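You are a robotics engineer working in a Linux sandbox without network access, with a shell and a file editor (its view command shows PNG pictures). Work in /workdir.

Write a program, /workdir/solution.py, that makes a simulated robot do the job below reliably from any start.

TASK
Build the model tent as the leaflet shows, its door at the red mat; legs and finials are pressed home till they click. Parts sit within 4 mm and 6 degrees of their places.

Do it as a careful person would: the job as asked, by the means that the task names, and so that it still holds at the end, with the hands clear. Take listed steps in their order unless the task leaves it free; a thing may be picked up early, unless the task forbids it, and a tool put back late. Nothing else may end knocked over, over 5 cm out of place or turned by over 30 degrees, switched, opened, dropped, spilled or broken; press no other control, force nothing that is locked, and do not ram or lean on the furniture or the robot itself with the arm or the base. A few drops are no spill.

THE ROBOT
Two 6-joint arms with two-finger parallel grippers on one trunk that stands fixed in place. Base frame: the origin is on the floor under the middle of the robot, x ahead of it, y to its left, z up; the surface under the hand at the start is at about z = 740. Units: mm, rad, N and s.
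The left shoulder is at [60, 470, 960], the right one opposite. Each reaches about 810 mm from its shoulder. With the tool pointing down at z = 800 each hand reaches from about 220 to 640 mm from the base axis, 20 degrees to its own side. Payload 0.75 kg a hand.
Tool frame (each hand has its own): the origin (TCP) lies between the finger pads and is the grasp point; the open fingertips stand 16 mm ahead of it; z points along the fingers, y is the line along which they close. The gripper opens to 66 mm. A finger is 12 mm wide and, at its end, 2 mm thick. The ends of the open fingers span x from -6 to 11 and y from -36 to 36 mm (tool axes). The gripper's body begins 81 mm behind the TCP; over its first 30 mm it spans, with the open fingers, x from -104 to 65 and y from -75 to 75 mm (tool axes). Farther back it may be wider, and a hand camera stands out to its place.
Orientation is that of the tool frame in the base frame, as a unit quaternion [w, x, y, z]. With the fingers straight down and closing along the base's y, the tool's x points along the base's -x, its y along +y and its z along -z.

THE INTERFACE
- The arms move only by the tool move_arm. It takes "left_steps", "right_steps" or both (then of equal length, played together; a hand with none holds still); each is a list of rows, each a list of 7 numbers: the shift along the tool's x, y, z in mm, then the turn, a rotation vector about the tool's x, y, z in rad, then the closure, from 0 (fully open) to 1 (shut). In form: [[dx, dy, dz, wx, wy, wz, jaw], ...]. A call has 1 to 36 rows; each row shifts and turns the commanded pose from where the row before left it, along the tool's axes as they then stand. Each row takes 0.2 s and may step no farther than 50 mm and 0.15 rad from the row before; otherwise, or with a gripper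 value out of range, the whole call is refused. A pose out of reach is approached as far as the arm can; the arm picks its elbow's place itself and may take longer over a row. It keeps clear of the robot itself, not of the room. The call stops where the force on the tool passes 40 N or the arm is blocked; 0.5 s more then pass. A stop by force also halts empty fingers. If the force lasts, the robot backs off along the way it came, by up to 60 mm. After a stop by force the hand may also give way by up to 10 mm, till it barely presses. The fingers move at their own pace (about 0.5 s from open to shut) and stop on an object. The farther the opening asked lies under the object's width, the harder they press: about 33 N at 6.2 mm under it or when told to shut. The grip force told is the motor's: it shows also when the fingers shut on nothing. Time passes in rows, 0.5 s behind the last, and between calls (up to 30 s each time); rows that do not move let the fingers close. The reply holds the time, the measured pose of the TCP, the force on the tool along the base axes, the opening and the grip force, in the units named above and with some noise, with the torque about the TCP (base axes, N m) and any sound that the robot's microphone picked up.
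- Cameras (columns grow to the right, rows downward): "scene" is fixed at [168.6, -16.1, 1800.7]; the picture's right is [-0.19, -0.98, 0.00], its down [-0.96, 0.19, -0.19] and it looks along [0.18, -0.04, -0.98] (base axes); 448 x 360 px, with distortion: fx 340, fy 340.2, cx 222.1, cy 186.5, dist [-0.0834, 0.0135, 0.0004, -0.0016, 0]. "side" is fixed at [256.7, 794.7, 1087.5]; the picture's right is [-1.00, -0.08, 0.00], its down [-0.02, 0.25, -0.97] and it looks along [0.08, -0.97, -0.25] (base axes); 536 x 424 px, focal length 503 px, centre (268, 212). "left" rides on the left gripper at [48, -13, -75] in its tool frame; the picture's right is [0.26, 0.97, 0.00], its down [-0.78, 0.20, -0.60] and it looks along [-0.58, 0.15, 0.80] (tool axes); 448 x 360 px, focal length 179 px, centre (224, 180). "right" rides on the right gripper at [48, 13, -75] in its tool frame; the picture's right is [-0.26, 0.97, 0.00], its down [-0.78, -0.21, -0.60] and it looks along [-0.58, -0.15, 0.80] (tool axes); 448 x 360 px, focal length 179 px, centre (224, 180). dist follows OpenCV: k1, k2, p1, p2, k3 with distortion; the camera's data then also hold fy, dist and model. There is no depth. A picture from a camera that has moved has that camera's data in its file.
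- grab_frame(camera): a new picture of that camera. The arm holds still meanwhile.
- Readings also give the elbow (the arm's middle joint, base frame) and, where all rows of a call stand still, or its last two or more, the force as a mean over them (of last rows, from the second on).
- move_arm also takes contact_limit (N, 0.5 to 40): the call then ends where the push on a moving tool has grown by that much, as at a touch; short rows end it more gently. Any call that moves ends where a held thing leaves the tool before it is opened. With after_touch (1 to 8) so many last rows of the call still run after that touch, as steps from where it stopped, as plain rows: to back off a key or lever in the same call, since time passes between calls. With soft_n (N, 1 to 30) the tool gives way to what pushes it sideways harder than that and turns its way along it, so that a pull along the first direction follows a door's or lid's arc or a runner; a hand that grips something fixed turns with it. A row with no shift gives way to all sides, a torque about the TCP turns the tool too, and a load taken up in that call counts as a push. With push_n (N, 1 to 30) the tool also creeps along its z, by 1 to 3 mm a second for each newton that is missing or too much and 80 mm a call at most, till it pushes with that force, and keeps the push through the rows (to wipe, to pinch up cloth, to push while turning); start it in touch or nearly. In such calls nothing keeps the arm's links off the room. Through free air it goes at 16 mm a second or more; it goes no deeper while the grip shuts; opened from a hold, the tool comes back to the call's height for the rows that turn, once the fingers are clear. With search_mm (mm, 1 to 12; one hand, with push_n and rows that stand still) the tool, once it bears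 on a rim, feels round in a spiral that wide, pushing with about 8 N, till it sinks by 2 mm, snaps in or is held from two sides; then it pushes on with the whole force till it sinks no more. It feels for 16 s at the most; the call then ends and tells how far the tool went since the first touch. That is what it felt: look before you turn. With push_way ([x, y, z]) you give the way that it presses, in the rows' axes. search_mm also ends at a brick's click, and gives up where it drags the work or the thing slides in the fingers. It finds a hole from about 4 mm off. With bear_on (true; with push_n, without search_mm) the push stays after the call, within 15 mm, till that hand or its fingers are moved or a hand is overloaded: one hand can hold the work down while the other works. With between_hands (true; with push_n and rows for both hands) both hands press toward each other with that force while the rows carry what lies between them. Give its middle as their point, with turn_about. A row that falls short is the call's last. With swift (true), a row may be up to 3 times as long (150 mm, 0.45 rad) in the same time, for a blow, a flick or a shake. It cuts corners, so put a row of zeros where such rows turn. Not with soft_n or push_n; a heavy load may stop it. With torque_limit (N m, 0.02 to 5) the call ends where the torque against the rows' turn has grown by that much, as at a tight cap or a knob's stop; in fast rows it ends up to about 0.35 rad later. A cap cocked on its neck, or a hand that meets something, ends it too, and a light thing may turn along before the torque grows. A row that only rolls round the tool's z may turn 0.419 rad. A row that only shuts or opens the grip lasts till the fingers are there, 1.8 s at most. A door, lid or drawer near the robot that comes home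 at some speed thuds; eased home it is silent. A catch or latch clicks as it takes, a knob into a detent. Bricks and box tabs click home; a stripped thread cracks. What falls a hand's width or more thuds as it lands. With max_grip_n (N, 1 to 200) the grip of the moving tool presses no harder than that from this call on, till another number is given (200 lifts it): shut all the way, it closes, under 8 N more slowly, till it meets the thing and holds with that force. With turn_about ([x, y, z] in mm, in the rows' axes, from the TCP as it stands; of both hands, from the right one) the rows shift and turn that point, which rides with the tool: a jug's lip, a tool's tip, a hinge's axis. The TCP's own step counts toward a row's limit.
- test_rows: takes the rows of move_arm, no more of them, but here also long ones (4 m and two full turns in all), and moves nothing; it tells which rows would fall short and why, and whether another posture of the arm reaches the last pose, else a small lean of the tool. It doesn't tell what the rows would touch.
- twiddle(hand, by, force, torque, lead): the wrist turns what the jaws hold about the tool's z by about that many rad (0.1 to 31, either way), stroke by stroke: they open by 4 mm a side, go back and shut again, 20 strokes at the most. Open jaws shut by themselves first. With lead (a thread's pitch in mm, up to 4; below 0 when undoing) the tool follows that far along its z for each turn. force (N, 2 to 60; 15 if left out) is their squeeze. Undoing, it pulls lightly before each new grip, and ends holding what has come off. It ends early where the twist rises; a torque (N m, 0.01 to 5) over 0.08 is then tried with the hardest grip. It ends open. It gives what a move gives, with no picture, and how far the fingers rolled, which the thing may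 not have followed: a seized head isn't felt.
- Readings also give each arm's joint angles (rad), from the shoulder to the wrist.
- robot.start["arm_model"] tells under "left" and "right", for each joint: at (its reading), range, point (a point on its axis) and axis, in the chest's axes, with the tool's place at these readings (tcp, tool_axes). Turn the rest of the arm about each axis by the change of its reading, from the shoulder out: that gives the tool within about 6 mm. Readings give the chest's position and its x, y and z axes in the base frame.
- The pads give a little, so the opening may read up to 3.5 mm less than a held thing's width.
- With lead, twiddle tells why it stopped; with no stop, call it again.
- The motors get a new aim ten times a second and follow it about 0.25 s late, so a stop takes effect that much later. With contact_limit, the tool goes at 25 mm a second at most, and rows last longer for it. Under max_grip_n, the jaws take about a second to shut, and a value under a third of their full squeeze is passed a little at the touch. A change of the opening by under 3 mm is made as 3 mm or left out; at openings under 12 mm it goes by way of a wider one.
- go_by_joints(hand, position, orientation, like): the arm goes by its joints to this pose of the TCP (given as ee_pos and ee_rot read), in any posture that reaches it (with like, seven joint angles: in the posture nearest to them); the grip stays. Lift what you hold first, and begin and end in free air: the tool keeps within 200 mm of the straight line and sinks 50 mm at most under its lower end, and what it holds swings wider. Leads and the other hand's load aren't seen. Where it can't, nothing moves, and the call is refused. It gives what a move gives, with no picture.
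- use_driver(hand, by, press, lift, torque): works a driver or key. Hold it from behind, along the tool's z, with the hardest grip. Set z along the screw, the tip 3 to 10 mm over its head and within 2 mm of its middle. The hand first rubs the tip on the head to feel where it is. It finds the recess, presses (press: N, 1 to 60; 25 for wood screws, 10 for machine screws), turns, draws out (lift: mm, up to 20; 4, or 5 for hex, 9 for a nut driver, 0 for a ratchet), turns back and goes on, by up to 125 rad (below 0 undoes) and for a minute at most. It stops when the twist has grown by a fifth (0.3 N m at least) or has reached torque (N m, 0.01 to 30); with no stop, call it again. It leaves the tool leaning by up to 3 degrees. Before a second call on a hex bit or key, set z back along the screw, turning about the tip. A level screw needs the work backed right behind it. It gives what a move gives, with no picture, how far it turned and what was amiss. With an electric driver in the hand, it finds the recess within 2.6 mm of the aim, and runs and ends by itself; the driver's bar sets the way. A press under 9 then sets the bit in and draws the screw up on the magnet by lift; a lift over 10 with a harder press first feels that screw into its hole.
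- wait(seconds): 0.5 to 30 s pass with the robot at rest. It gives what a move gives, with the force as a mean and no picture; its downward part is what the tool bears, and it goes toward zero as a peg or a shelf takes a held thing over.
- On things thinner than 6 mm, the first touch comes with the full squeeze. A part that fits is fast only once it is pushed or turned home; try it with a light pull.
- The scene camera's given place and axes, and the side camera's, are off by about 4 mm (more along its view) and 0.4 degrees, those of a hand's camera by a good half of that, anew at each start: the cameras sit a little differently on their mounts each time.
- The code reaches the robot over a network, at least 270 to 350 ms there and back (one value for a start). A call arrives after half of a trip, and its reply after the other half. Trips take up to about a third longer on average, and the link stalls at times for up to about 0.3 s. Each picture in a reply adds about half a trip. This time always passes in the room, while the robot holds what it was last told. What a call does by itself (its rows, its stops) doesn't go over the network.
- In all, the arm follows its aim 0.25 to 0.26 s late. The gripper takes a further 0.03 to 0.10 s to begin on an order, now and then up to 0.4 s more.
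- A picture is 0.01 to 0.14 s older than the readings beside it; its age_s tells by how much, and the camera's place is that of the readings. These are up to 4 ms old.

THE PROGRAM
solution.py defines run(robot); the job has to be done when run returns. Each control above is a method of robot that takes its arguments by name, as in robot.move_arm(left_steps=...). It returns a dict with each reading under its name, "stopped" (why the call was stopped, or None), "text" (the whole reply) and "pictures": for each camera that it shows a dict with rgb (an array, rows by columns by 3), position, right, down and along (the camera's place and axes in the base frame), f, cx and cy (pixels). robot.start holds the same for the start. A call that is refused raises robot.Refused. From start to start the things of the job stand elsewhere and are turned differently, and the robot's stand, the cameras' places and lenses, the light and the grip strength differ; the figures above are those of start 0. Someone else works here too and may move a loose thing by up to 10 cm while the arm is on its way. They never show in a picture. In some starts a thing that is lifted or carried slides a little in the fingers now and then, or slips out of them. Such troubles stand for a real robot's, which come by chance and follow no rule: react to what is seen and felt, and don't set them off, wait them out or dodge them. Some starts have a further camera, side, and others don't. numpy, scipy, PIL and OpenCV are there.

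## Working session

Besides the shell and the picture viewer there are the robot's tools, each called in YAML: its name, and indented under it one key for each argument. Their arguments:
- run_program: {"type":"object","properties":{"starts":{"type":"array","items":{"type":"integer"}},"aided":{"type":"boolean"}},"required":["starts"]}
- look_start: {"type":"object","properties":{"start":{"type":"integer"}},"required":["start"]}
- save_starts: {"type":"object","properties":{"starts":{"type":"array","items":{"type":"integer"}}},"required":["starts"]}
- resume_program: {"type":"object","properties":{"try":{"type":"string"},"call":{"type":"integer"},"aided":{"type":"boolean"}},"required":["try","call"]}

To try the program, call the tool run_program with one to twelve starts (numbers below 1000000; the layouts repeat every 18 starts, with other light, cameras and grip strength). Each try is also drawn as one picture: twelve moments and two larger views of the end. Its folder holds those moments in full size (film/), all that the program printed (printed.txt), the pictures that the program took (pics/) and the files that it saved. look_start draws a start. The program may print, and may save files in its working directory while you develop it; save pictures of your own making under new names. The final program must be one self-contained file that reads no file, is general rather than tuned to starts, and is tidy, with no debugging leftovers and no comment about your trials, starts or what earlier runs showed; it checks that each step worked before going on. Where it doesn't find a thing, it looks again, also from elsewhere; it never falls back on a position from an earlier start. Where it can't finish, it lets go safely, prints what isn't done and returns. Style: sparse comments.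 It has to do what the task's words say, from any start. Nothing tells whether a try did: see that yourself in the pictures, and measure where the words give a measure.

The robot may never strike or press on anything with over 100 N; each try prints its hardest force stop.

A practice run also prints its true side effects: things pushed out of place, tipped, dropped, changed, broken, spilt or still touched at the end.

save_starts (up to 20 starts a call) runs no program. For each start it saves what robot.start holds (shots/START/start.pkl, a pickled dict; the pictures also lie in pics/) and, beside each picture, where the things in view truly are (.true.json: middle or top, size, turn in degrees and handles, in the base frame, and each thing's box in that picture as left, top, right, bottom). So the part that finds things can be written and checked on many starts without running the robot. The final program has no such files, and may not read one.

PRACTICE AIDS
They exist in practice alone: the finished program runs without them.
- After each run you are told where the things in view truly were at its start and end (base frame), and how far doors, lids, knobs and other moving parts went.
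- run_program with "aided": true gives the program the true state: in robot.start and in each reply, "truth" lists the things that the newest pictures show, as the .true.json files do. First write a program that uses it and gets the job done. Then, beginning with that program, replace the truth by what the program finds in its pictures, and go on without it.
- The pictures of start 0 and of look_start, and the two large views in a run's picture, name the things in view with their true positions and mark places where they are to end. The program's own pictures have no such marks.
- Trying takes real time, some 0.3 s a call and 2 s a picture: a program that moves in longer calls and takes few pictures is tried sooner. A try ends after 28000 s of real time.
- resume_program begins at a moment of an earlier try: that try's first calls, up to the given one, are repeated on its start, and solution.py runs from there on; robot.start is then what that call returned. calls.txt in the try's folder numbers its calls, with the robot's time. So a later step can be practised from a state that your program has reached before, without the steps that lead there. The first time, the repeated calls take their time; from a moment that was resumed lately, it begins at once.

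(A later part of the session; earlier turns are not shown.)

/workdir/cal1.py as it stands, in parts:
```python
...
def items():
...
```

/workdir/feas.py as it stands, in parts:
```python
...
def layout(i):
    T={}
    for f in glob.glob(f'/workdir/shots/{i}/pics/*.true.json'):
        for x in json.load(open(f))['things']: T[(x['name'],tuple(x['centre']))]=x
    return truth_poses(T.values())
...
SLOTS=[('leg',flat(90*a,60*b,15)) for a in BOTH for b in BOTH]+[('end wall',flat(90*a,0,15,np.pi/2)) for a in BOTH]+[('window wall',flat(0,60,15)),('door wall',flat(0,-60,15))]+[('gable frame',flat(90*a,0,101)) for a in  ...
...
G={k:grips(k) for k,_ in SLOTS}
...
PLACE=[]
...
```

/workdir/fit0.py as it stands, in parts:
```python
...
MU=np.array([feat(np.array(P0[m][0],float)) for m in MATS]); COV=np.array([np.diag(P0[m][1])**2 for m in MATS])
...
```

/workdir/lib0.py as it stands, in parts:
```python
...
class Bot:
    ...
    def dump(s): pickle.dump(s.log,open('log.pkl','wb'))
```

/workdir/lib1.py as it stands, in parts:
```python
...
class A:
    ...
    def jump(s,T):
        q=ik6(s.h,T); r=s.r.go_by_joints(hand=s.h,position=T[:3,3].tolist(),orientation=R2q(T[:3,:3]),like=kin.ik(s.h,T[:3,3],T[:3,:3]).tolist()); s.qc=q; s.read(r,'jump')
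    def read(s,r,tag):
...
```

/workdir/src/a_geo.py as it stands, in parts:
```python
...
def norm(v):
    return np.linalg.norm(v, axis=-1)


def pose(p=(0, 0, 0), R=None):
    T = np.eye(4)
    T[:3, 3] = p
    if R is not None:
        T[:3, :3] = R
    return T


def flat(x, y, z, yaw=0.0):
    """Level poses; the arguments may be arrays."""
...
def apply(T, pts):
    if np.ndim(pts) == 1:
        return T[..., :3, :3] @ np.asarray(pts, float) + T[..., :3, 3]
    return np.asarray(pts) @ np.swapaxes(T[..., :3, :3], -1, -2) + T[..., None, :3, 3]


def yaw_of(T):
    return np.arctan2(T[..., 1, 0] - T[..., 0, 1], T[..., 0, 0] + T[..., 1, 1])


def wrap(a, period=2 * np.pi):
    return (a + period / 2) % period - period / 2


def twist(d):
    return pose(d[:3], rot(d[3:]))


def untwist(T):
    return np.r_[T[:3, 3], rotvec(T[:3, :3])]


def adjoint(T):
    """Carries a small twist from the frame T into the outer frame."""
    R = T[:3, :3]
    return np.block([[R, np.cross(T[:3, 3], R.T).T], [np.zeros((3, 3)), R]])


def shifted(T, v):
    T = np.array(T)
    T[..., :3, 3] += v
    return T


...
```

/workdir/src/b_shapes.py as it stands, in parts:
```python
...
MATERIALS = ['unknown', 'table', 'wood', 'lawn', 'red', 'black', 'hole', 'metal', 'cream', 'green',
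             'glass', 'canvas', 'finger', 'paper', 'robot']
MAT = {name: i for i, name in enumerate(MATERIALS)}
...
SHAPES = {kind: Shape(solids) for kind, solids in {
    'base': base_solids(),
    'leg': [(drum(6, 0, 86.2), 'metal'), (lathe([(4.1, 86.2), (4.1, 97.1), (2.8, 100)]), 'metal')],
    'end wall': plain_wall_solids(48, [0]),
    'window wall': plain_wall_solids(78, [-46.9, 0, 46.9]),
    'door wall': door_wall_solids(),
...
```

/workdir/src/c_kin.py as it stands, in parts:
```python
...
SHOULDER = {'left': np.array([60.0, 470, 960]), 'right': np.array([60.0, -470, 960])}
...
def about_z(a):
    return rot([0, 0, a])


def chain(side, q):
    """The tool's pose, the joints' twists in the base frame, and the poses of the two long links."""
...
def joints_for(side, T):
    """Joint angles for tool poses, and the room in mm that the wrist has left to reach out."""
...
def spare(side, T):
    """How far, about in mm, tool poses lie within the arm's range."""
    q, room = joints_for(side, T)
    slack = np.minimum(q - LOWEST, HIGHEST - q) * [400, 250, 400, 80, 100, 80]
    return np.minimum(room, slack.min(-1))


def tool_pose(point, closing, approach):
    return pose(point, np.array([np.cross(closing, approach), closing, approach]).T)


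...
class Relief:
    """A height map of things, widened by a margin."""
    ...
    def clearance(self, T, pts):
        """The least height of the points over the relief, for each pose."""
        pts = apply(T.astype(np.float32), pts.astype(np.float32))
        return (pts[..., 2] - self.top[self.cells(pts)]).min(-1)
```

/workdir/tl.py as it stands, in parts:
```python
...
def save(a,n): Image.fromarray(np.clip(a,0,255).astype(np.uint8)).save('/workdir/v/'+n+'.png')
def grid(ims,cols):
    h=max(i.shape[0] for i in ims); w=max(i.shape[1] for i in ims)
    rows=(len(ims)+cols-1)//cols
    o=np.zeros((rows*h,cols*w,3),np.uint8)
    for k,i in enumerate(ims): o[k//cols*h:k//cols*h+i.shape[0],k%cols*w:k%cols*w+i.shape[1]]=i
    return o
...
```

```bash
cd /workdir; cat > feas2.py <<'E'
from feas import *
import feas
from scipy import ndimage as ndi
X=np.arange(330,640,15);Y=np.arange(-250,160,15);A=np.arange(0,360,10)*DEG
L=flat(*np.meshgrid(X,Y,[740],A,indexing='ij')).reshape(-1,4,4)
def reach(s,H,B,m):
    if not len(H): return np.zeros(len(B),bool)
    o=np.zeros(len(B),bool)
    for h in H:
        j=np.flatnonzero(~o); T=B[j]@h; o[j]=(spare(s,T)>m)&(spare(s,shifted(T,UP*30))>3)
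    return o
R={}
for i,(k,P) in enumerate(SLOTS):
    H,ok=PLACE[i]; g=G[k]
    tilt=np.arccos(-g[:,2,2])/DEG; sel=ok&(tilt<(46 if k!='finial' else 70))&(tilt>(-1 if k!='finial' else 40))&(abs(np.round(tilt)%15)<1)
    for s in SHOULDER: R[i,s]=reach(s,H[sel],L,12)
pickle.dump(R,open('reach.pkl','wb'))
E
time python feas2.py; cat > feas3.py <<'E'
from feas import *
from scipy import ndimage as ndi
X=np.arange(330,640,15);Y=np.arange(-250,160,15);A=np.arange(0,360,10)*DEG
L=flat(*np.meshgrid(X,Y,[740],A,indexing='ij')).reshape(-1,4,4); shp=(len(X),len(Y),len(A))
R=pickle.load(open('reach.pkl','rb'))
own=['both']*4+['right']*4+['left']*2+['right','left','right','right']
F=np.array([R[i,s] if s!='both' else R[i,'left']|R[i,'right'] for i,s in enumerate(own)])
E=np.array([R[i,'left']|R[i,'right'] for i in range(14)])
rim=np.array([(x,y,0) for x in np.linspace(-120,120,31) for y in(-90,90)]+[(x,y,0) for x in(-120,120) for y in np.linspace(-90,90,23)]+[(x,y,0) for x in np.linspace(-105,105,12) for y in np.linspace(-75,75,9)],float)+[0,0,1]
for i in range(18):
    sc=layout(i); B=[P for k,P in sc if k=='base'][0]
    d=norm(L[:,:2,3]-B[:2,3]); da=abs(wrap(yaw_of(L)-yaw_of(B)))/DEG; cost=d+2*da; s0=cost.argmin(); out=f'{i:2d} now {"".join(str(int(f)) for f in F[:,s0])}'
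    for name,skip in(('all',()),('nosmall',('finial','ridge pole'))):
        rel=Relief([(SHAPES[a],b) for a,b in sc if a!='base' and a not in skip],margin=8); free=rel.clearance(L,rim)>0; free[s0]=True
        k=np.flatnonzero(free&(cost<400)); good=np.ones(len(k),bool)
        for t in np.linspace(.15,.9,6): good&=rel.clearance(flat(*(B[:3,3]+t*(L[k,:3,3]-B[:3,3])).T,yaw_of(B)+t*wrap(yaw_of(L[k])-yaw_of(B))),rim)>0
        k=k[good]
        def best(f):
            j=k[f[:,k].all(0)]
            if not len(j): return '   -   '
            j=j[cost[j].argmin()]; return f'{d[j]:3.0f}/{da[j]:3.0f}'
        out+=f' | {name} one {best(F)} either {best(E)} ends {best(F[:6])} longs+ {best(F[6:])} walls {best(F[:8])} top {best(F[8:])}'
    print(out)
E
python feas3.py
```

```text
 0 now 11111111101111 | all one  38/ 12 either   6/  2 ends   6/  2 longs+  38/ 12 walls   6/  2 top  51/  2 | nosmall one  38/ 12 either   6/  2 ends   6/  2 longs+  38/ 12 walls   6/  2 top  51/  2
 1 now 11110111111111 | all one    -    either   1/  2 ends  21/ 22 longs+   1/  2 walls    -    top   1/  2 | nosmall one  44/ 12 either   1/  2 ends  14/ 22 longs+   1/  2 walls  44/ 12 top   1/  2
 2 now 11110101110111 | all one  65/  3 either   5/  3 ends   5/  7 longs+  32/ 13 walls  65/  3 top  18/  3 | nosmall one  65/  3 either   5/  3 ends   5/  7 longs+  32/ 13 walls  65/  3 top  18/  3
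 3 now 11111011111111 | all one  34/ 12 either   3/  2 ends   3/ 22 longs+   3/  2 walls  34/ 12 top   3/  2 | nosmall one  34/ 12 either   3/  2 ends   3/ 22 longs+   3/  2 walls  34/ 12 top   3/  2
 4 now 11111101100111 | all one  30/ 38 either   4/  2 ends   4/  2 longs+  30/ 38 walls  11/ 28 top  61/ 18 | nosmall one  30/ 38 either   4/  2 ends   4/  2 longs+  30/ 38 walls  11/ 28 top  61/ 18
 5 now 11111111011011 | all one  60/  3 either   9/  3 ends   9/  3 longs+  60/  3 walls   9/  3 top  60/  3 | nosmall one  60/  3 either   9/  3 ends   9/  3 longs+  60/  3 walls   9/  3 top  60/  3
 6 now 11111110111111 | all one  36/  6 either   7/  4 ends   7/  4 longs+  22/  6 walls  36/  6 top   7/  4 | nosmall one  36/  6 either   7/  4 ends   7/  4 longs+  22/  6 walls  36/  6 top   7/  4
 7 now 11110111111101 | all one  60/  6 either   6/  4 ends   6/ 26 longs+  17/  4 walls  60/  6 top   6/  6 | nosmall one  60/  6 either   6/  4 ends   6/ 26 longs+  17/  4 walls  60/  6 top   6/  6
 8 now 01110111011011 | all one    -    either  28/ 30 ends  28/ 30 longs+  85/ 10 walls  43/ 90 top  88/  0 | nosmall one    -    either  28/ 30 ends  28/ 30 longs+  85/ 10 walls  73/ 20 top  88/  0
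 9 now 11111011111111 | all one   5/  8 either   5/  2 ends   5/  8 longs+   5/  2 walls   5/  8 top   5/  2 | nosmall one   5/  8 either   5/  2 ends   5/  8 longs+   5/  2 walls   5/  8 top   5/  2
10 now 11111011111111 | all one  29/ 12 either   3/  2 ends  18/ 12 longs+   3/  2 walls  29/ 12 top   3/  2 | nosmall one  29/ 12 either   3/  2 ends  18/ 12 longs+   3/  2 walls  29/ 12 top   3/  2
11 now 11110111111111 | all one  13/ 11 either   8/  1 ends  13/ 11 longs+   8/  1 walls  13/ 11 top   8/  1 | nosmall one  13/ 11 either   8/  1 ends  13/ 11 longs+   8/  1 walls  13/ 11 top   8/  1
12 now 11111111101011 | all one  35/  2 either   7/  2 ends   7/  2 longs+  35/  2 walls   7/  2 top  35/  2 | nosmall one  35/  2 either   7/  2 ends   7/  2 longs+  35/  2 walls   7/  2 top  35/  2
13 now 11111111111111 | all one   4/  4 either   4/  4 ends   4/  4 longs+   4/  4 walls   4/  4 top   4/  4 | nosmall one   4/  4 either   4/  4 ends   4/  4 longs+   4/  4 walls   4/  4 top   4/  4
14 now 11111111111111 | all one   4/  4 either   4/  4 ends   4/  4 longs+   4/  4 walls   4/  4 top   4/  4 | nosmall one   4/  4 either   4/  4 ends   4/  4 longs+   4/  4 walls   4/  4 top   4/  4
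15 now 11111111101011 | all one    -    either   8/  2 ends   8/  2 longs+    -    walls   8/  2 top    -    | nosmall one    -    either   8/  2 ends   8/  2 longs+    -    walls   8/  2 top    -   
16 now 11111101111111 | all one  37/  1 either   6/  1 ends   6/  1 longs+   6/ 11 walls  37/  1 top   6/  1 | nosmall one  37/  1 either   6/  1 ends   6/  1 longs+   6/ 11 walls  37/  1 top   6/  1
17 now 01111000010110 | all one    -    either  37/  3 ends  38/ 27 longs+    -    walls    -    top  89/  3 | nosmall one    -    either  37/  3 ends  38/ 27 longs+    -    walls    -    top  89/  3
real	0m19.486s
user	0m19.479s
sys	0m0.127s
```

```bash
cd /workdir; cat > pal1.py <<'E'
from fit0 import *; from tl import *
np.set_printoptions(precision=2,suppress=True,linewidth=200)
I=pickle.load(open('cal_starts.pkl','rb'))
def rob(f):
    m=np.median(f,0); C=np.diag((1.48*np.median(abs(f-m),0))**2)
    for i in range(12):
        d=np.einsum('nc,cd,nd->n',f-m,np.linalg.inv(C),f-m); w=7/(4+d); m=w@f/w.sum(); C=((f-m).T*w)@(f-m)/len(f)
    return m,C
for grp in(('left','right'),('scene',)):
    F=np.vstack([it['F'][::3] for it in I if it['h'] in grp]); m=np.concatenate([it['mat'][::3] for it in I if it['h'] in grp])
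    for k,n in enumerate(MATS):
        if (m==k).sum()>30:
            mu,C=rob(F[m==k]); s=np.sqrt(np.diag(C)); print(grp[0],n,(m==k).sum(),mu,s,(C/np.outer(s,s))[[0,0,1],[1,2,2]],'was',MU[k])
print(np.array([np.median(it['F'][it['mat']==1],0) for it in I if it['h']=='scene']).T)
save(grid([it['pic']['rgb'][:300] for it in I if it['h']=='scene'][1:17],4),'a')
E
python pal1.py
```

```text
left any 258243 [5.22 0.15 0.26] [0.3  0.07 0.13] [-0.69 -0.53  0.83] was [4.75 0.08 0.18]
left table 285350 [4.91 0.23 0.25] [0.11 0.02 0.03] [-0.66 -0.48  0.86] was [4.9  0.23 0.25]
left wood 25756 [4.99 0.26 0.39] [0.2  0.03 0.06] [-0.72 -0.55  0.85] was [5.04 0.23 0.53]
left lawn 25501 [ 4.72 -0.11  0.56] [0.11 0.02 0.03] [-0.16  0.06 -0.03] was [ 4.59 -0.28  0.88]
left red 1518 [4.7  0.95 0.19] [0.12 0.09 0.04] [-0.41 -0.62  0.14] was [4.5  1.3  0.09]
left black 3967 [4.06 0.11 0.18] [0.4  0.06 0.09] [ 0.05 -0.41  0.45] was [3.75 0.05 0.07]
left metal 7410 [4.96 0.09 0.21] [0.29 0.09 0.12] [-0.07 -0.81  0.27] was [4.98 0.06 0.14]
left cream 9381 [5.27 0.11 0.22] [0.21 0.03 0.03] [-0.63 -0.51  0.75] was [5.23 0.07 0.2 ]
left green 7360 [ 4.46 -0.35  0.38] [0.11 0.06 0.02] [-0.23 -0.47  0.03] was [ 4.07 -1.    0.46]
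left glass 851 [ 4.91 -0.    0.07] [0.22 0.03 0.03] [-0.2  -0.4   0.83] was [ 4.97 -0.18 -0.06]
left canvas 237 [4.61 0.22 0.37] [0.15 0.03 0.07] [-0.77 -0.84  0.91] was [4.69 0.12 0.3 ]
left finger 281862 [3.85 0.15 0.25] [0.27 0.03 0.07] [-0.25 -0.24  0.83] was [3.75 0.05 0.07]
scene any 318465 [4.92 0.11 0.16] [0.4  0.06 0.12] [0.13 0.31 0.88] was [4.75 0.08 0.18]
scene table 114386 [4.88 0.22 0.24] [0.17 0.05 0.06] [0.12 0.11 0.94] was [4.9  0.23 0.25]
scene wood 5158 [4.97 0.24 0.36] [0.21 0.04 0.06] [-0.01  0.08  0.92] was [5.04 0.23 0.53]
scene lawn 6489 [ 4.72 -0.1   0.54] [0.11 0.03 0.08] [-0.19  0.08 -0.8 ] was [ 4.59 -0.28  0.88]
scene red 222 [4.7  0.85 0.19] [0.11 0.11 0.04] [-0.29 -0.45  0.27] was [4.5  1.3  0.09]
scene black 424 [4.18 0.07 0.26] [0.29 0.1  0.09] [ 0.49 -0.51  0.  ] was [3.75 0.05 0.07]
scene metal 286 [5.02 0.11 0.2 ] [0.24 0.09 0.09] [ 0.07 -0.58  0.54] was [4.98 0.06 0.14]
scene cream 4037 [5.13 0.11 0.2 ] [0.39 0.03 0.06] [-0.03  0.44  0.78] was [5.23 0.07 0.2 ]
scene green 3874 [ 4.5  -0.22  0.31] [0.18 0.17 0.12] [-0.13 -0.12 -0.9 ] was [ 4.07 -1.    0.46]
scene glass 115 [4.83 0.01 0.1 ] [0.16 0.03 0.03] [-0.7  -0.62  0.57] was [ 4.97 -0.18 -0.06]
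[[4.9  4.87 4.84 4.88 4.87 4.92 4.86 4.85 4.89 4.88 4.85 4.86 4.89 4.87 4.88 4.94 4.87 4.86]
 [0.22 0.22 0.22 0.22 0.22 0.23 0.22 0.22 0.22 0.22 0.22 0.22 0.22 0.23 0.22 0.22 0.22 0.22]
 [0.24 0.24 0.23 0.25 0.24 0.25 0.24 0.24 0.24 0.23 0.23 0.24 0.23 0.24 0.24 0.24 0.24 0.24]]
```

View /workdir/v/a.png

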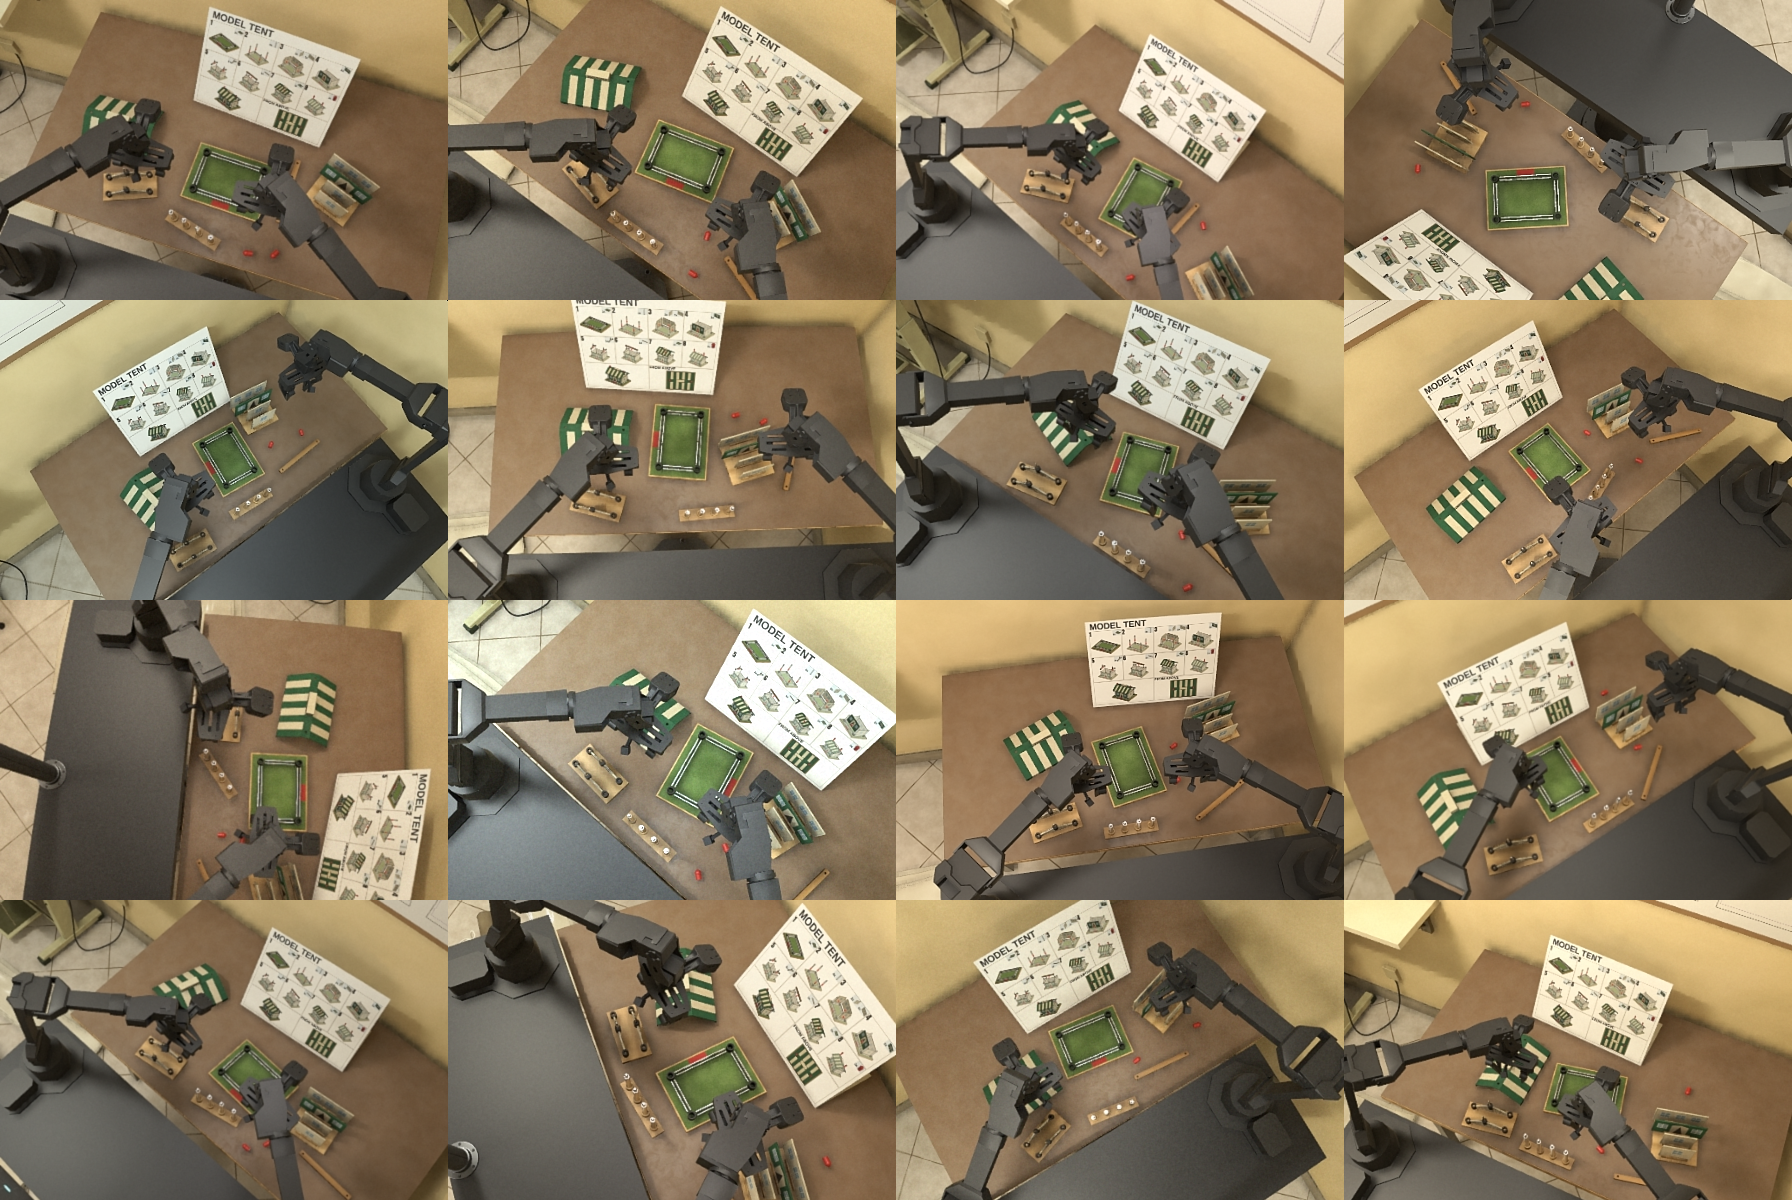

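```bash
cd /workdir/src; cat > d_view.py <<'E'
from c_kin import *
# ---------------------------------------------------------------- pictures

# Brightness, red over green and green over blue, as logarithms: means, spreads and correlations.
PALETTE = np.array([
    [4.90, 0.12, 0.22, 0.70, 0.20, 0.22, 0.0, 0.0, 0.3],  # unknown
    [4.90, 0.23, 0.25, 0.18, 0.035, 0.045, -0.3, -0.2, 0.85],  # table
    [5.00, 0.25, 0.41, 0.25, 0.04, 0.08, -0.4, -0.3, 0.75],  # wood
    [4.69, -0.14, 0.60, 0.20, 0.06, 0.12, 0.0, 0.0, -0.5],  # lawn
    [4.65, 0.98, 0.18, 0.20, 0.20, 0.07, -0.4, -0.4, 0.1],  # red
    [4.00, 0.09, 0.17, 0.38, 0.08, 0.11, 0.1, -0.2, 0.3],  # black
    [4.00, 0.25, 0.35, 0.45, 0.12, 0.18, 0.0, 0.0, 0.5],  # hole
    [4.98, 0.10, 0.20, 0.35, 0.10, 0.13, 0.0, -0.6, 0.3],  # metal
    [5.22, 0.10, 0.22, 0.26, 0.035, 0.055, -0.4, -0.3, 0.7],  # cream
    [4.38, -0.42, 0.38, 0.22, 0.22, 0.08, 0.3, -0.1, -0.5],  # green
    [4.90, -0.03, 0.05, 0.25, 0.07, 0.07, -0.2, -0.3, 0.7],  # glass
    [4.68, 0.17, 0.32, 0.25, 0.06, 0.10, -0.5, -0.5, 0.7],  # canvas
    [3.83, 0.13, 0.21, 0.32, 0.06, 0.10, -0.1, -0.1, 0.7],  # finger
    [5.45, 0.04, 0.08, 0.15, 0.04, 0.06, -0.3, -0.3, 0.7],  # paper
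    [4.30, 0.06, 0.08, 0.35, 0.05, 0.07, 0.0, 0.0, 0.7],  # robot
])
TONES = PALETTE[:, :3]
WHITEN = np.array([np.linalg.cholesky(inv(np.outer(row[3:6], row[3:6]) * np.r_[1, row[6:]][[[0, 1, 2], [1, 0, 3], [2, 3, 0]]]))
                   for row in PALETTE])
# Materials that look alike share a class.
CLASSES = ['unknown', 'table', 'wood', 'lawn', 'red', 'black', 'metal', 'cream', 'green', 'glass', 'paper']
LIKE = {'hole': 'black', 'finger': 'black', 'robot': 'black', 'canvas': 'metal'}
CLASS_OF = np.array([CLASSES.index(LIKE.get(name, name)) for name in MATERIALS])
ODDS = {'unknown': 0.3, 'table': 2, 'metal': 0.3, 'canvas': 0.05, 'hole': 0.1, 'glass': 0.3}


def tone(rgb):
    logs = np.log(np.maximum(rgb, 0) + 10)
    return np.stack([logs.mean(-1), logs[..., 0] - logs[..., 1], logs[..., 1] - logs[..., 2]], -1)


def camera_pose(picture):
    u, _, v = np.linalg.svd(np.array([picture['right'], picture['down'], picture['along']], float).T)
    return pose(picture['position'], u @ v)


def pick_rows(table, rows):
    return {key: column[rows] for key, column in table.items()}


class View:
    """One picture. A scene is a list of shapes, each with its pose in the camera's frame."""

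    def __init__(self, picture):
        rgb, self.f = picture['rgb'], picture['f']
        self.centre = np.array([picture['cx'], picture['cy']]) - 0.5
        if 'dist' in picture:
            lens = [np.array([[self.f, 0, self.centre[0]], [0, fy, self.centre[1]], [0, 0, 1]])
                    for fy in (picture.get('fy', self.f), self.f)]
            rgb = cv2.undistort(rgb, lens[0], np.array(picture['dist'], float), None, lens[1])
        self.rgb, self.size = rgb.astype(np.float32), np.array(rgb.shape[1::-1])
        self.tones = tone(cv2.GaussianBlur(self.rgb, (0, 0), 0.7))
        self.T, self.tint, self.maps = camera_pose(picture), np.zeros(3, np.float32), {}

    def pixel(self, X):
        return self.centre + self.f * X[..., :2] / np.maximum(X[..., 2:], 1.0)

    def rays(self, u):
        return np.c_[(u - self.centre) / self.f, np.ones(len(u))]

    def slopes(self, X):
        """How the pixels of points move with a small twist in the camera's frame."""
        J = np.zeros((len(X), 2, 3))
        J[:, 0, 0] = J[:, 1, 1] = self.f / X[:, 2]
        J[:, :, 2] = -self.f * X[:, :2] / X[:, 2:] ** 2
        return np.concatenate([J, np.cross(X[:, None], J)], 2)

    def cast(self, scene, u):
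        """The depth, material, face and shape that the pixels u should show."""
        rays = self.rays(u)
        depth = (TABLE - self.T[2, 3]) / np.minimum(rays @ self.T[2, :3], -1e-4) + 0.3
        x, y, _ = apply(self.T, rays * depth[:, None]).T
        material = np.where((x > 205) & (x < 720) & (abs(y) < 560), MAT['table'], MAT['unknown'])
        face, owner, count = np.full(len(u), -1), np.full(len(u), -1), itertools.count()
        for index, (shape, T) in enumerate(scene):
            X = apply(T, shape.pts)
            U = self.pixel(X)
            low, high = np.minimum.reduceat(U, shape.first), np.maximum.reduceat(U, shape.first)
            ahead = np.maximum.reduceat(X[:, 2], shape.first) > 5
            near = np.flatnonzero(((u >= low.min(0)) & (u <= high.max(0))).all(1))
            ux, uy = u[near].T
            for i in np.flatnonzero(ahead) if len(near) else ():
                j = near[(ux >= low[i, 0]) & (ux <= high[i, 0]) & (uy >= low[i, 1]) & (uy <= high[i, 1])]
                if not len(j):
                    continue
                solid = shape.solids[i]
                normals = solid.planes[:, :3] @ T[:3, :3].T
                rate = rays[j] @ normals.T + 1e-12
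                t = (normals @ T[:3, 3] - solid.planes[:, 3]) / rate
                entry = np.where(rate < 0, t, -1e9)
                side, entry = entry.argmax(1), entry.max(1)
                hit = (entry <= np.where(rate > 0, t, 1e9).min(1)) & (entry < depth[j]) & (entry > 0)
                j = j[hit]
                depth[j], material[j], owner[j] = entry[hit], solid.material, index
                face[j] = next(count) * 1000 + side[hit]
        return depth, material, face, owner

    def outline(self, scene, wanted, step=3.0):
        """Points along the edges that the wanted shapes should show, with the materials on both sides."""
        found = [(np.zeros(0, int), np.zeros(0, int), np.zeros((0, 3)), np.zeros((0, 2)))]
        for index in wanted:
            shape, T = scene[index]
            X = apply(T, shape.pts)[shape.ends]
            facing = (shape.normals @ T[:3, :3].T * X[:, :1]).sum(2) < 0
            U = self.pixel(X)
            length = norm(U[:, 1] - U[:, 0])
            edge = np.flatnonzero(((facing[:, 0] != facing[:, 1]) | (facing.any(1) & shape.crease))
                                  & (X[:, :, 2].min(1) > 3) & (length > 0.3)
                                  & (U.max(1) > 0).all(1) & (U.min(1) < self.size).all(1))
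            if not len(edge):
                continue
            spans = np.minimum(length[edge], 900)
            ends = np.cumsum(spans)
            at = np.arange(step / 2, ends[-1], step)
            k = np.searchsorted(ends, at)
            t, edge = 1 - (ends[k] - at) / spans[k], edge[k]
            t = t * X[edge, 0, 2] / (t * X[edge, 0, 2] + (1 - t) * X[edge, 1, 2])
            along = (U[edge, 1] - U[edge, 0]) / length[edge, None]
            found.append((np.full(len(edge), index), edge, X[edge, 0] + (X[edge, 1] - X[edge, 0]) * t[:, None],
                          along[:, ::-1] * [1, -1]))
        marks = dict(zip(('owner', 'edge', 'X', 'normal'), map(np.concatenate, zip(*found))))
        u = self.pixel(marks['X'])
        inside = ((u > 3) & (u < self.size - 4)).all(1)
        marks, u = pick_rows(marks, inside), u[inside]
        beside = 1.3 * marks['normal']
        depth, material, face, owner = (a.reshape(3, -1) for a in self.cast(scene, np.vstack([u, u - beside, u + beside])))
        own, z = owner[1:] == marks['owner'], marks['X'][:, 2]
        shown = (depth[0] > z - 0.6) & (face[1] != face[2]) & own.any(0) & (own | (depth[1:] > z - 3)).all(0)
        marks['sides'] = np.where(material[1:] == MAT['robot'], MAT['unknown'], material[1:]).T
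        marks, u = pick_rows(marks, shown), u[shown]
        i, j = cKDTree(u).query_pairs(step * 0.7, output_type='ndarray').T
        normal = marks['normal']
        double = ((abs(((u[i] - u[j]) * normal[i]).sum(1)) < 0.5) & (marks['edge'][i] != marks['edge'][j])
                  & (abs((normal[i] * normal[j]).sum(1)) > 0.97))
        return pick_rows(marks, ~np.isin(np.arange(len(u)), j[double]))

    def balance(self, scene):
        """Finds the colour cast from the surfaces that should be in view."""
        u = np.mgrid[6:self.size[0]:9, 6:self.size[1]:9].reshape(2, -1).T
        material = self.cast(scene, u)[1]
        sure = np.isin(material, [MAT[name] for name in ('table', 'wood', 'lawn', 'cream')])
        if sure.sum() > 20:
            off = self.tones[u[sure, 1], u[sure, 0]] - TONES[material[sure]]
            self.tint = np.median(off, 0)
            for _ in range(6):
                weights = np.exp(-0.5 * norm((off - self.tint) / [0.4, 0.07, 0.09]) ** 2) + 1e-9
                self.tint = np.average(off, 0, weights)
        self.maps = {}

    def chances(self, blur):
        """For each class of material, how likely each pixel shows it."""
        if 0 not in self.maps:
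            tones = (self.tones - self.tint).astype(np.float32)
            p = np.zeros((len(CLASSES),) + tones.shape[:2], np.float32)
            for name, mean, whiten, k in zip(MATERIALS, TONES, WHITEN, CLASS_OF):
                off = cv2.transform(tones, np.c_[whiten.T, -whiten.T @ mean]) ** 2
                fit = 1 / (1 + (off[..., 0] + off[..., 1] + off[..., 2]) / 5)
                p[k] += ODDS.get(name, 1) * float(np.linalg.det(whiten)) * (fit * fit) ** 2
            self.maps[0] = p / p.sum(0)
            self.maps[0][0] = 0
        if blur not in self.maps:
            self.maps[blur] = np.stack([cv2.GaussianBlur(p, (0, 0), blur) for p in self.maps[0]])
        return self.maps[blur]

    def index(self, u):
        x, y = (np.clip(u[..., k] + 0.5, 0, self.size[k] - 1).astype(np.int32) for k in (0, 1))
        return y * self.size[0] + x

    def contrast(self, marks, u, blur):
        """How well the materials on both sides of the marks agree with the picture, were they at u."""
        maps = self.chances(blur).ravel()
        first, second = CLASS_OF[marks['sides']].T * self.size.prod()
        step = ((blur + 1) * marks['normal']).astype(np.float32)
        back, on = self.index(u - step), self.index(u + step)
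        return (maps[back + first] - maps[back + second] + maps[on + second] - maps[on + first]).sum(-1)

    def coarse_fit(self, marks, cov):
        """The twist of a rigid group, within its uncertainty, that shows the most contrast."""
        rows = np.flatnonzero(np.diff(CLASS_OF[marks['sides']])[:, 0])
        marks = pick_rows(marks, RANDOM.permutation(rows)[:300])
        scale, axes = np.linalg.eigh(cov)
        root = axes * np.sqrt(np.maximum(scale, 0))
        moves = (self.slopes(marks['X']) @ root).reshape(-1, 6).astype(np.float32)
        u = self.pixel(marks['X']).astype(np.float32)
        spread = np.sqrt((moves ** 2).sum() / max(len(u), 1))
        mean, scatter = np.zeros(6), np.eye(6)
        for blur in (5, 5, 3, 3, 2, 1, 1)[0 if spread > 7 else 2 if spread > 3.5 else 4:]:
            z = mean + RANDOM.standard_normal((1200, 6)) @ np.linalg.cholesky(scatter).T
            z[0] = mean
            shifts = (z.astype(np.float32) @ moves.T).reshape(len(z), -1, 2)
            best = z[np.argsort(0.5 * norm(z) ** 2 - self.contrast(marks, u + shifts, blur))[:30]]
            mean = best[:8].mean(0)
            scatter = (best - mean).T @ (best - mean) / 25 + 1e-4 * np.eye(6)
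        return root @ mean

    def edges(self, marks, u, reach):
        """Up to three edges across each mark: their offsets in pixels, and how well they suit its materials."""
        t = np.arange(-reach - 2, reach + 2.01, 0.5)
        normal, line = marks['normal'], 0
        for k in (-1, 0, 1):
            at = ((u + k * normal[:, ::-1] * [1, -1])[:, None] + t[:, None] * normal[:, None]).astype(np.float32)
            line = line + cv2.remap(self.rgb, at, None, cv2.INTER_LINEAR, borderMode=cv2.BORDER_REPLICATE) / 3
        steep = norm(line[:, 4:-2] - line[:, 2:-4])
        before, here, after = steep[:, :-2], steep[:, 1:-1], steep[:, 2:]
        tones = tone(line) - self.tint

        def misfit(tones, material):
            off = norm((tones - TONES[material][:, None]) @ WHITEN[material]) ** 2
            return np.where((material == MAT['unknown'])[:, None], 2, np.minimum(off, 9 + 3 * np.sqrt(off)))

        a, b = marks['sides'].T
        right = misfit(tones[:, 1:-7], a) + misfit(tones[:, 7:-1], b)
        swapped = misfit(tones[:, 1:-7], b) + misfit(tones[:, 7:-1], a)
        order = np.where((a == b)[:, None], 0.4, 1 / (1 + np.exp(np.clip((right - swapped) / 2, -20, 20))))
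        suits = here ** 2 / (here ** 2 + 144) / (1 + (right / 14) ** 2) * order * (here >= before) * (here > after)
        offset = t[4:-4] + 0.25 * (after - before) / np.maximum(2 * here - before - after, 1e-6)
        best = np.argsort(-suits, 1)[:, :3]
        return np.take_along_axis(offset, best, 1), np.take_along_axis(suits, best, 1)

    def template(self, group, count):
        """Points on a group of shapes and on the table around it, with the classes that they should show."""
        corners = self.pixel(np.vstack([apply(T, shape.hull) for shape, T in group]))
        low, high = np.maximum(corners.min(0) - 4, -60), np.minimum(corners.max(0) + 4, self.size + 60)
        step = max(np.sqrt(cv2.contourArea(cv2.convexHull(corners.astype(np.float32))) / count), 1.0)
        grid = np.stack(np.meshgrid(*(np.arange(a - step, max(a, b) + step, step) for a, b in zip(low, high))), -1)
        u = grid.reshape(-1, 2) + RANDOM.uniform(-0.4, 0.4, (grid[..., 0].size, 2)) * step
        depth, material, _, owner = self.cast(group, u)
        body = (owner >= 0).reshape(grid.shape[:2]).astype(np.uint8)
        width = 2 * int(np.ceil(2.5 / step)) + 1
        keep = cv2.dilate(body, np.ones((width, width), np.uint8)).ravel() > 0
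        classes = np.where(owner >= 0, CLASS_OF[material], CLASSES.index('table'))
        return self.rays(u[keep]) * depth[keep, None], classes[keep], step ** 2
E
cat > e_world.py <<'E'
from d_view import *
# ---------------------------------------------------------------- what is where


def spread(shift, turn):
    """A covariance from spreads in mm and degrees."""
    return np.diag(np.r_[np.broadcast_to(shift, 3), np.broadcast_to(turn, 3) * DEG] ** 2)


def carried(cov, T):
    A = adjoint(T)
    return A @ cov @ A.T


def associate(offsets, suits, expected, sigma):
    weights = suits * np.exp(-0.5 * ((offsets - expected[:, None]) / sigma) ** 2)
    total = weights.sum(1)
    return (weights * offsets).sum(1) / (total + 1e-12), total / (total + 0.15)


class Frame:
    """A pose that hangs on another one; its error is a twist in its own axes."""

    def __init__(self, world, parent, local, cov, kind=None):
        self.world, self.parent, self.local, self.kind = world, parent, local, kind
        self.shape, self.at = SHAPES.get(kind), world.allot(cov)
        world.frames.append(self)

    @property
    def T(self):
        return self.local if self.parent is None else self.parent.T @ self.local

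    def twists(self):
        """How the frame moves in the base frame with each entry of the filter's state."""
        J = np.zeros((6, len(self.world.cov))) if self.parent is None else self.parent.twists()
        J[:, self.at] += adjoint(self.T)
        return J

    def correct(self, change):
        self.local = self.local @ twist(change[self.at])

    def reset(self, parent, T, cov):
        self.parent, self.local = parent, T if parent is None else inv(parent.T) @ T
        self.world.cov[self.at], self.world.cov[:, self.at] = 0, 0
        self.world.cov[self.at, self.at] = cov

    def loosen(self, cov):
        self.world.cov[self.at, self.at] += cov

    def level(self, shift, turn, point=None):
        """A covariance along the base frame's axes, about the shape's middle or a given point."""
        point = apply(self.T, self.shape.middle) if point is None else point
        return carried(spread(shift, turn), inv(self.T) @ pose(point))

    def family(self):
        return [self] + [frame for child in self.world.frames if child.parent is self for frame in child.family()]


class World:
    def __init__(self):
        self.cov, self.frames, self.arms = np.zeros((0, 0)), [], {}

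    def allot(self, cov):
        at = slice(len(self.cov), len(self.cov) + len(cov))
        self.cov = np.pad(self.cov, (0, len(cov)))
        self.cov[at, at] = cov
        return at

    def bodies(self):
        return [frame for frame in self.frames if frame.shape]

    def correct(self, change):
        for frame in self.frames:
            frame.correct(change)

    def scene(self, camera):
        """Everything in the camera's frame: first the bodies, then the arms, which only hide things."""
        things = [(body.shape, body.T) for body in self.bodies()]
        things += [part for arm in self.arms.values() for part in arm.bulk() if arm is not camera.parent]
        seen_from = inv(camera.T)
        return [(shape, seen_from @ T) for shape, T in things]

    def marks(self, view, camera, group):
        bodies = self.bodies()
        view.T = camera.T
        marks = view.outline(self.scene(camera), [bodies.index(body) for body in group])
        return [pick_rows(marks, marks['owner'] == bodies.index(body)) for body in group]

    def relative(self, camera, body):
        return adjoint(inv(camera.T)) @ (body.twists() - camera.twists())

    def fit(self, view, camera, group, wide=False):
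        """Fits bodies that stand together. Gives, for each that is in view, the share of its edges found."""
        parts = self.marks(view, camera, group)
        if sum(len(marks['X']) for marks in parts) < 8:
            return {}
        saved = [(frame, frame.state()) if frame in self.arms.values() else (frame, frame.local) for frame in self.frames]
        return {}
E
cd /workdir; python - <<'E'
import sys; sys.path.insert(0,'src')
from e_world import *
E
```

```text
(no output)
```

```bash
cd /workdir/src; python - <<'E'
s=open('e_world.py').read()
s=s[:s.index('    def fit(self')]+'''    def shift_from(self, saved, change):
        for frame, local in zip(self.frames, saved):
            frame.local = local
            frame.correct(change)

    def solve(self, terms, change):
        """One Kalman step from the normal equations of each body, taken where the change has put them."""
        rows, values = [np.zeros((0, len(change)))], [np.zeros(0)]
        for H, info, pull in terms:
            scale, axes = np.linalg.eigh(info)
            root = np.sqrt(np.maximum(scale, 1e-6))
            rows.append((axes * root).T @ H)
            values.append(axes.T @ pull / root + rows[-1] @ change)
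        H = np.vstack(rows)
        gain = np.linalg.solve(H @ self.cov @ H.T + np.eye(len(H)), H @ self.cov).T
        return gain @ np.concatenate(values), gain, H

    def fit(self, view, camera, group):
        """Fits bodies that stand together, and tells how many edge marks each shows and what share was found."""
        saved, change = [frame.local for frame in self.frames], np.zeros(len(self.cov))
        parts = self.marks(view, camera, group)
        marks = {key: np.concatenate([part[key] for part in parts]) for key in parts[0]}
        if len(marks['X']) < 10:
            return {}
        H = self.relative(camera, group[0])
        cov, slopes = H @ self.cov @ H.T, view.slopes(marks['X'])
        stages = [(3, (1.3, 1.0, 0.7, 0.7, 0.7))]
        if np.einsum('nij,jk,nik->', slopes, cov, slopes) / len(slopes) > 1.3 ** 2:
            change = self.cov @ H.T @ np.linalg.lstsq(cov, view.coarse_fit(marks, cov), rcond=1e-12)[0]
            stages, parts = [(5, (2.5, 2.0, 1.5, 1.2))] + stages, None
        for reach, sigmas in stages:
            self.shift_from(saved, change)
            seen = [(body, marks, self.relative(camera, body), *view.edges(marks, view.pixel(marks['X']), reach),
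                     (marks['normal'][:, None] @ view.slopes(marks['X']))[:, 0])
                    for body, marks in zip(group, parts or self.marks(view, camera, group)) if len(marks['X']) > 3]
            start = change
            for sigma in sigmas:
                terms, found = {}, {}
                for body, marks, H, offsets, suits, J in seen:
                    offset, weight = associate(offsets, suits, J @ (H @ (change - start)), sigma)
                    found[body] = len(weight), weight.mean()
                    weight = weight / (2 * sigma) ** 2 / (1 + weight.sum() / 200)
                    terms[body] = H, J.T @ (J * weight[:, None]), J.T @ (weight * offset)
                change = self.solve(terms.values(), start)[0]
        good = [terms[body] for body, (_, share) in found.items() if share > FAINT.get(body.kind, 0.35)]
        change, gain, H = self.solve(good, start)
        self.shift_from(saved, change)
        rest = np.eye(len(change)) - gain @ H
        self.cov = rest @ self.cov @ rest.T + gain @ gain.T
        return found

    def groups(self):
        return [body.family() for body in self.bodies()
                if not body.kind.startswith('finger') and not (body.parent and body.parent.shape)]

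    def observe(self, view, camera):
        """Corrects everything that the picture shows, beginning with what shows best."""
        view.T = camera.T
        view.balance(self.scene(camera))
        bodies, groups, found = self.bodies(), self.groups(), {}
        owners = view.outline(self.scene(camera), [bodies.index(body) for group in groups for body in group], 6)['owner']
        counts = [np.isin(owners, [bodies.index(body) for body in group]).sum() for group in groups]
        for k in np.argsort(counts)[::-1]:
            if counts[k] > 4 and groups[k][0].kind != 'leaflet':
                found.update(self.fit(view, camera, groups[k]))
        return found
'''
s=s.replace('''class Frame:''','''FAINT = {'leg': 0.2}


class Frame:''')
open('e_world.py','w').write(s)
E
cat > f_arm.py <<'E'
from e_world import *
# ---------------------------------------------------------------- arms

WIDE_OPEN = 66.0
# The part of the fingers that holds, in the tool's frame.
PINCH = np.array([3.0, 0, 8])
# How far the aim must lead each joint before it moves, downward and upward.
STICKING = np.array([[-2, -36, -12, -3, -4, -2], [2, -4, 1, 3, 4, 2]]) / 1000


class Joints(Frame):
    """The flange as the joints place it; the errors are their offsets and the shoulder's sag."""

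    def __init__(self, world, side):
        self.side, self.q = side, np.zeros(6)
        super().__init__(world, None, np.zeros(7), np.diag(np.array([1, 1, 1.2, 2, 2, 2, 0.6]) * DEG) ** 2)

    @staticmethod
    def effects(q):
        out = (UPPER_ARM * np.sin(q[1] + CRANK) + FOREARM * np.sin(q[1] + q[2])) / 500 - 0.8
        return np.c_[np.eye(6), [0, out, 0, 0, 0, 0]]

    def error(self, q):
        return self.effects(q) @ self.local

    @property
    def T(self):
        return chain(self.side, self.q + self.error(self.q))[0]

    def twists(self):
        J = np.zeros((6, len(self.world.cov)))
        J[:, self.at] = chain(self.side, self.q + self.error(self.q))[1] @ self.effects(self.q)
        return J

    def correct(self, change):
        self.local = self.local + change[self.at]


class Arm(Frame):
    """A hand with its camera; its own error is what the joints' offsets leave unexplained."""

    PLAY = spread(0.8, 0.2)

    def __init__(self, world, robot, side):
        self.robot, self.side, self.joints = robot, side, Joints(world, side)
        super().__init__(world, self.joints, pose(), self.PLAY)
        world.arms[side] = self
        self.signs = np.array([-1, 1, 1, -1, 1, -1]) if side == 'left' else np.ones(6)
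        self.fingers = [Frame(world, self, pose(), spread(0.1, 0.05), kind) for kind in ('finger-', 'finger+')]
        self.sticking, self.jaw, self.held = STICKING.copy(), 0.0, None
        self.read(robot.start)
        self.aim, self.aim_known = chain(side, self.q)[0], False
        self.mount = inv(self.aim) @ camera_pose(robot.start['pictures'][side])
        self.camera = Frame(world, self, self.mount, spread(2.2, 0.3))

    @property
    def q(self):
        return self.joints.q

    def read(self, reply):
        """Takes in the readings; the joint angles are refined by the finer places of tool and elbow."""
        def value(name):
            return np.array(reply[f'{self.side}_{name}'], float)

        q = np.delete(value('joint angles'), 2) * self.signs
        T, twists, (_, fore) = chain(self.side, q)
        tool, elbow = (twists[:3] + np.cross(twists[3:].T, F[:3, 3]).T for F in (T, fore))
        J = np.vstack([tool * 8, elbow * [4, 4, 0, 0, 0, 0], np.eye(6) * 1500])
        off = np.r_[(value('ee_pos') - T[:3, 3]) * 8, (value('elbow') - fore[:3, 3]) * 4, np.zeros(6)]
        self.arrive(q + np.linalg.lstsq(J, off, rcond=None)[0])
        self.force, self.opening = value('contact_force'), float(value('opening'))
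        for finger, s in zip(self.fingers, BOTH):
            finger.local = pose(NORTH * s * self.opening / 2)

    def arrive(self, q):
        kept = np.exp(-0.01 - abs(q - self.q).sum() / 0.8)
        self.joints.q, self.local = q, twist(untwist(self.local) * kept)
        self.world.cov[self.at] *= kept
        self.world.cov[:, self.at] *= kept
        self.loosen(self.PLAY * (1 - kept ** 2))

    def picture(self):
        view = View(self.robot.grab_frame(camera=self.side)['pictures'][self.side])
        self.arrive(joints_for(self.side, view.T @ inv(self.mount))[0])
        return view

    def bulk(self, q=None):
        T, _, links = chain(self.side, (self.q if q is None else q) + self.joints.error(self.q))
        return [(SHAPES['palm'], T)] + [(SHAPES['link'], link) for link in links]

    def solve(self, T):
        """The joint readings at which the hand truly has the pose T."""
        q = joints_for(self.side, T @ inv(self.local))[0]
        return q - self.joints.error(q)

    def jump(self, q):
        """Lets the robot go to a posture by itself, which also makes its aim known again."""
        T = chain(self.side, q)[0]
        self.read(self.robot.go_by_joints(
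            hand=self.side, position=T[:3, 3].tolist(), like=np.insert(q * self.signs, 2, 0).tolist(),
            orientation=np.roll(Rotation.from_matrix(T[:3, :3]).as_quat(), 1).tolist()))
        self.aim, self.aim_known = T, True

    def send(self, aims):
        """Plays commanded poses, and gives the replies' text."""
        rows, text = [], ''
        for T in aims:
            d = untwist(inv(self.aim) @ T)
            n = int(max(norm(d[:3]) / 48, norm(d[3:]) / 0.145)) + 1
            steps = [self.aim @ twist(d * k / n) for k in range(n + 1)]
            rows += [[*untwist(inv(a) @ b).tolist(), self.jaw] for a, b in zip(steps, steps[1:])]
            self.aim = T
        self.stopped = False
        for first in range(0, len(rows), 36):
            reply = self.robot.move_arm(**{self.side + '_steps': rows[first:first + 36]})
            self.read(reply)
            text += reply['text']
            if reply['stopped'] or 'out of reach' in reply['text']:
                self.aim, self.aim_known, self.stopped = chain(self.side, self.q)[0], False, True
                break
        return text

    def follow(self, path, rest=2, free=True):
        """Leads the joints along a path, each as far ahead as it takes to overcome its friction."""
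        path = np.array([self.q] + list(path))
        lead = np.clip(joints_for(self.side, self.aim)[0] - self.q, *self.sticking)
        way, aims = np.zeros(6), []
        for k in range(1, len(path)):
            ahead = path[min(k + 1, len(path) - 1)] - path[max(min(k - 1, len(path) - 3), 0)]
            way = np.where(abs(ahead) > 0.0005, np.sign(ahead), way)
            lead = np.where(way > 0, self.sticking[1], np.where(way < 0, self.sticking[0], lead))
            aims += [chain(self.side, q + lead)[0] for q in path[k - (k == 1):k + 1]]
        text = self.send(aims + aims[-1:] * rest)
        if free and not self.stopped:
            miss = np.clip(path[-1] - self.q, -0.012, 0.012) * abs(way)
            self.sticking += miss * np.where(way == np.array(BOTH)[:, None], 0.7, 0.15)
            self.sticking = np.sort(np.clip(self.sticking, STICKING - 0.03, STICKING + 0.03), 0)
        return text

    def line(self, T, speed=8.0, **options):
        start = self.T
        d = untwist(inv(start) @ T)
        n = int(max(norm(d[:3]), 200 * norm(d[3:])) / speed) + 1
        return self.follow([self.solve(start @ twist(d * k / n)) for k in range(1, n + 1)], **options)

    def open_to(self, width):
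        self.jaw = float(np.clip(1 - width / WIDE_OPEN, 0, 1))
        return self.send([self.aim] * 4)
E
cd /workdir; cat > solution.py <<'E'
import sys; sys.path.insert(0,'/workdir/src')
from f_arm import *
import pickle
np.set_printoptions(precision=1,suppress=True,linewidth=200)
def ori(p,az,tilt): 
    a=about_z(az*DEG); return tool_pose(p,a[:,1],a@[np.sin(tilt*DEG),0,-np.cos(tilt*DEG)])
def run(robot):
    w=World(); arms=[Arm(w,robot,s) for s in SHOULDER]; out=[]
    last={}
    def pic(c):
        r=robot.grab_frame(camera=c); out.append((c,r,{a.side:a.q for a in arms}))
    for a,s in zip(arms,(1,-1)): a.jump(joints_for(a.side,ori((440,420*s,1060),-35*s,15))[0])
    pic('scene')
    for a,s in zip(arms,(1,-1)):
        pic(a.side)
        for T in (ori((380,250*s,940),-35*s,20),ori((330,170*s,900),-55*s,5)):
            q=a.solve(T); a.follow(np.linspace(a.q,q,9)[1:]); e=[T[:3,3]-a.T[:3,3]]
            for k in range(3): a.line(T); e.append(T[:3,3]-a.T[:3,3])
            print(*e,*(a.sticking*1000).round().astype(int)); pic(a.side)
        a.follow(np.linspace(a.q,a.solve(ori((440,420*s,1060),-35*s,15)),9)[1:])
    pickle.dump((robot.start,out),open('log.pkl','wb'))
E
```

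```text
(no output)
```

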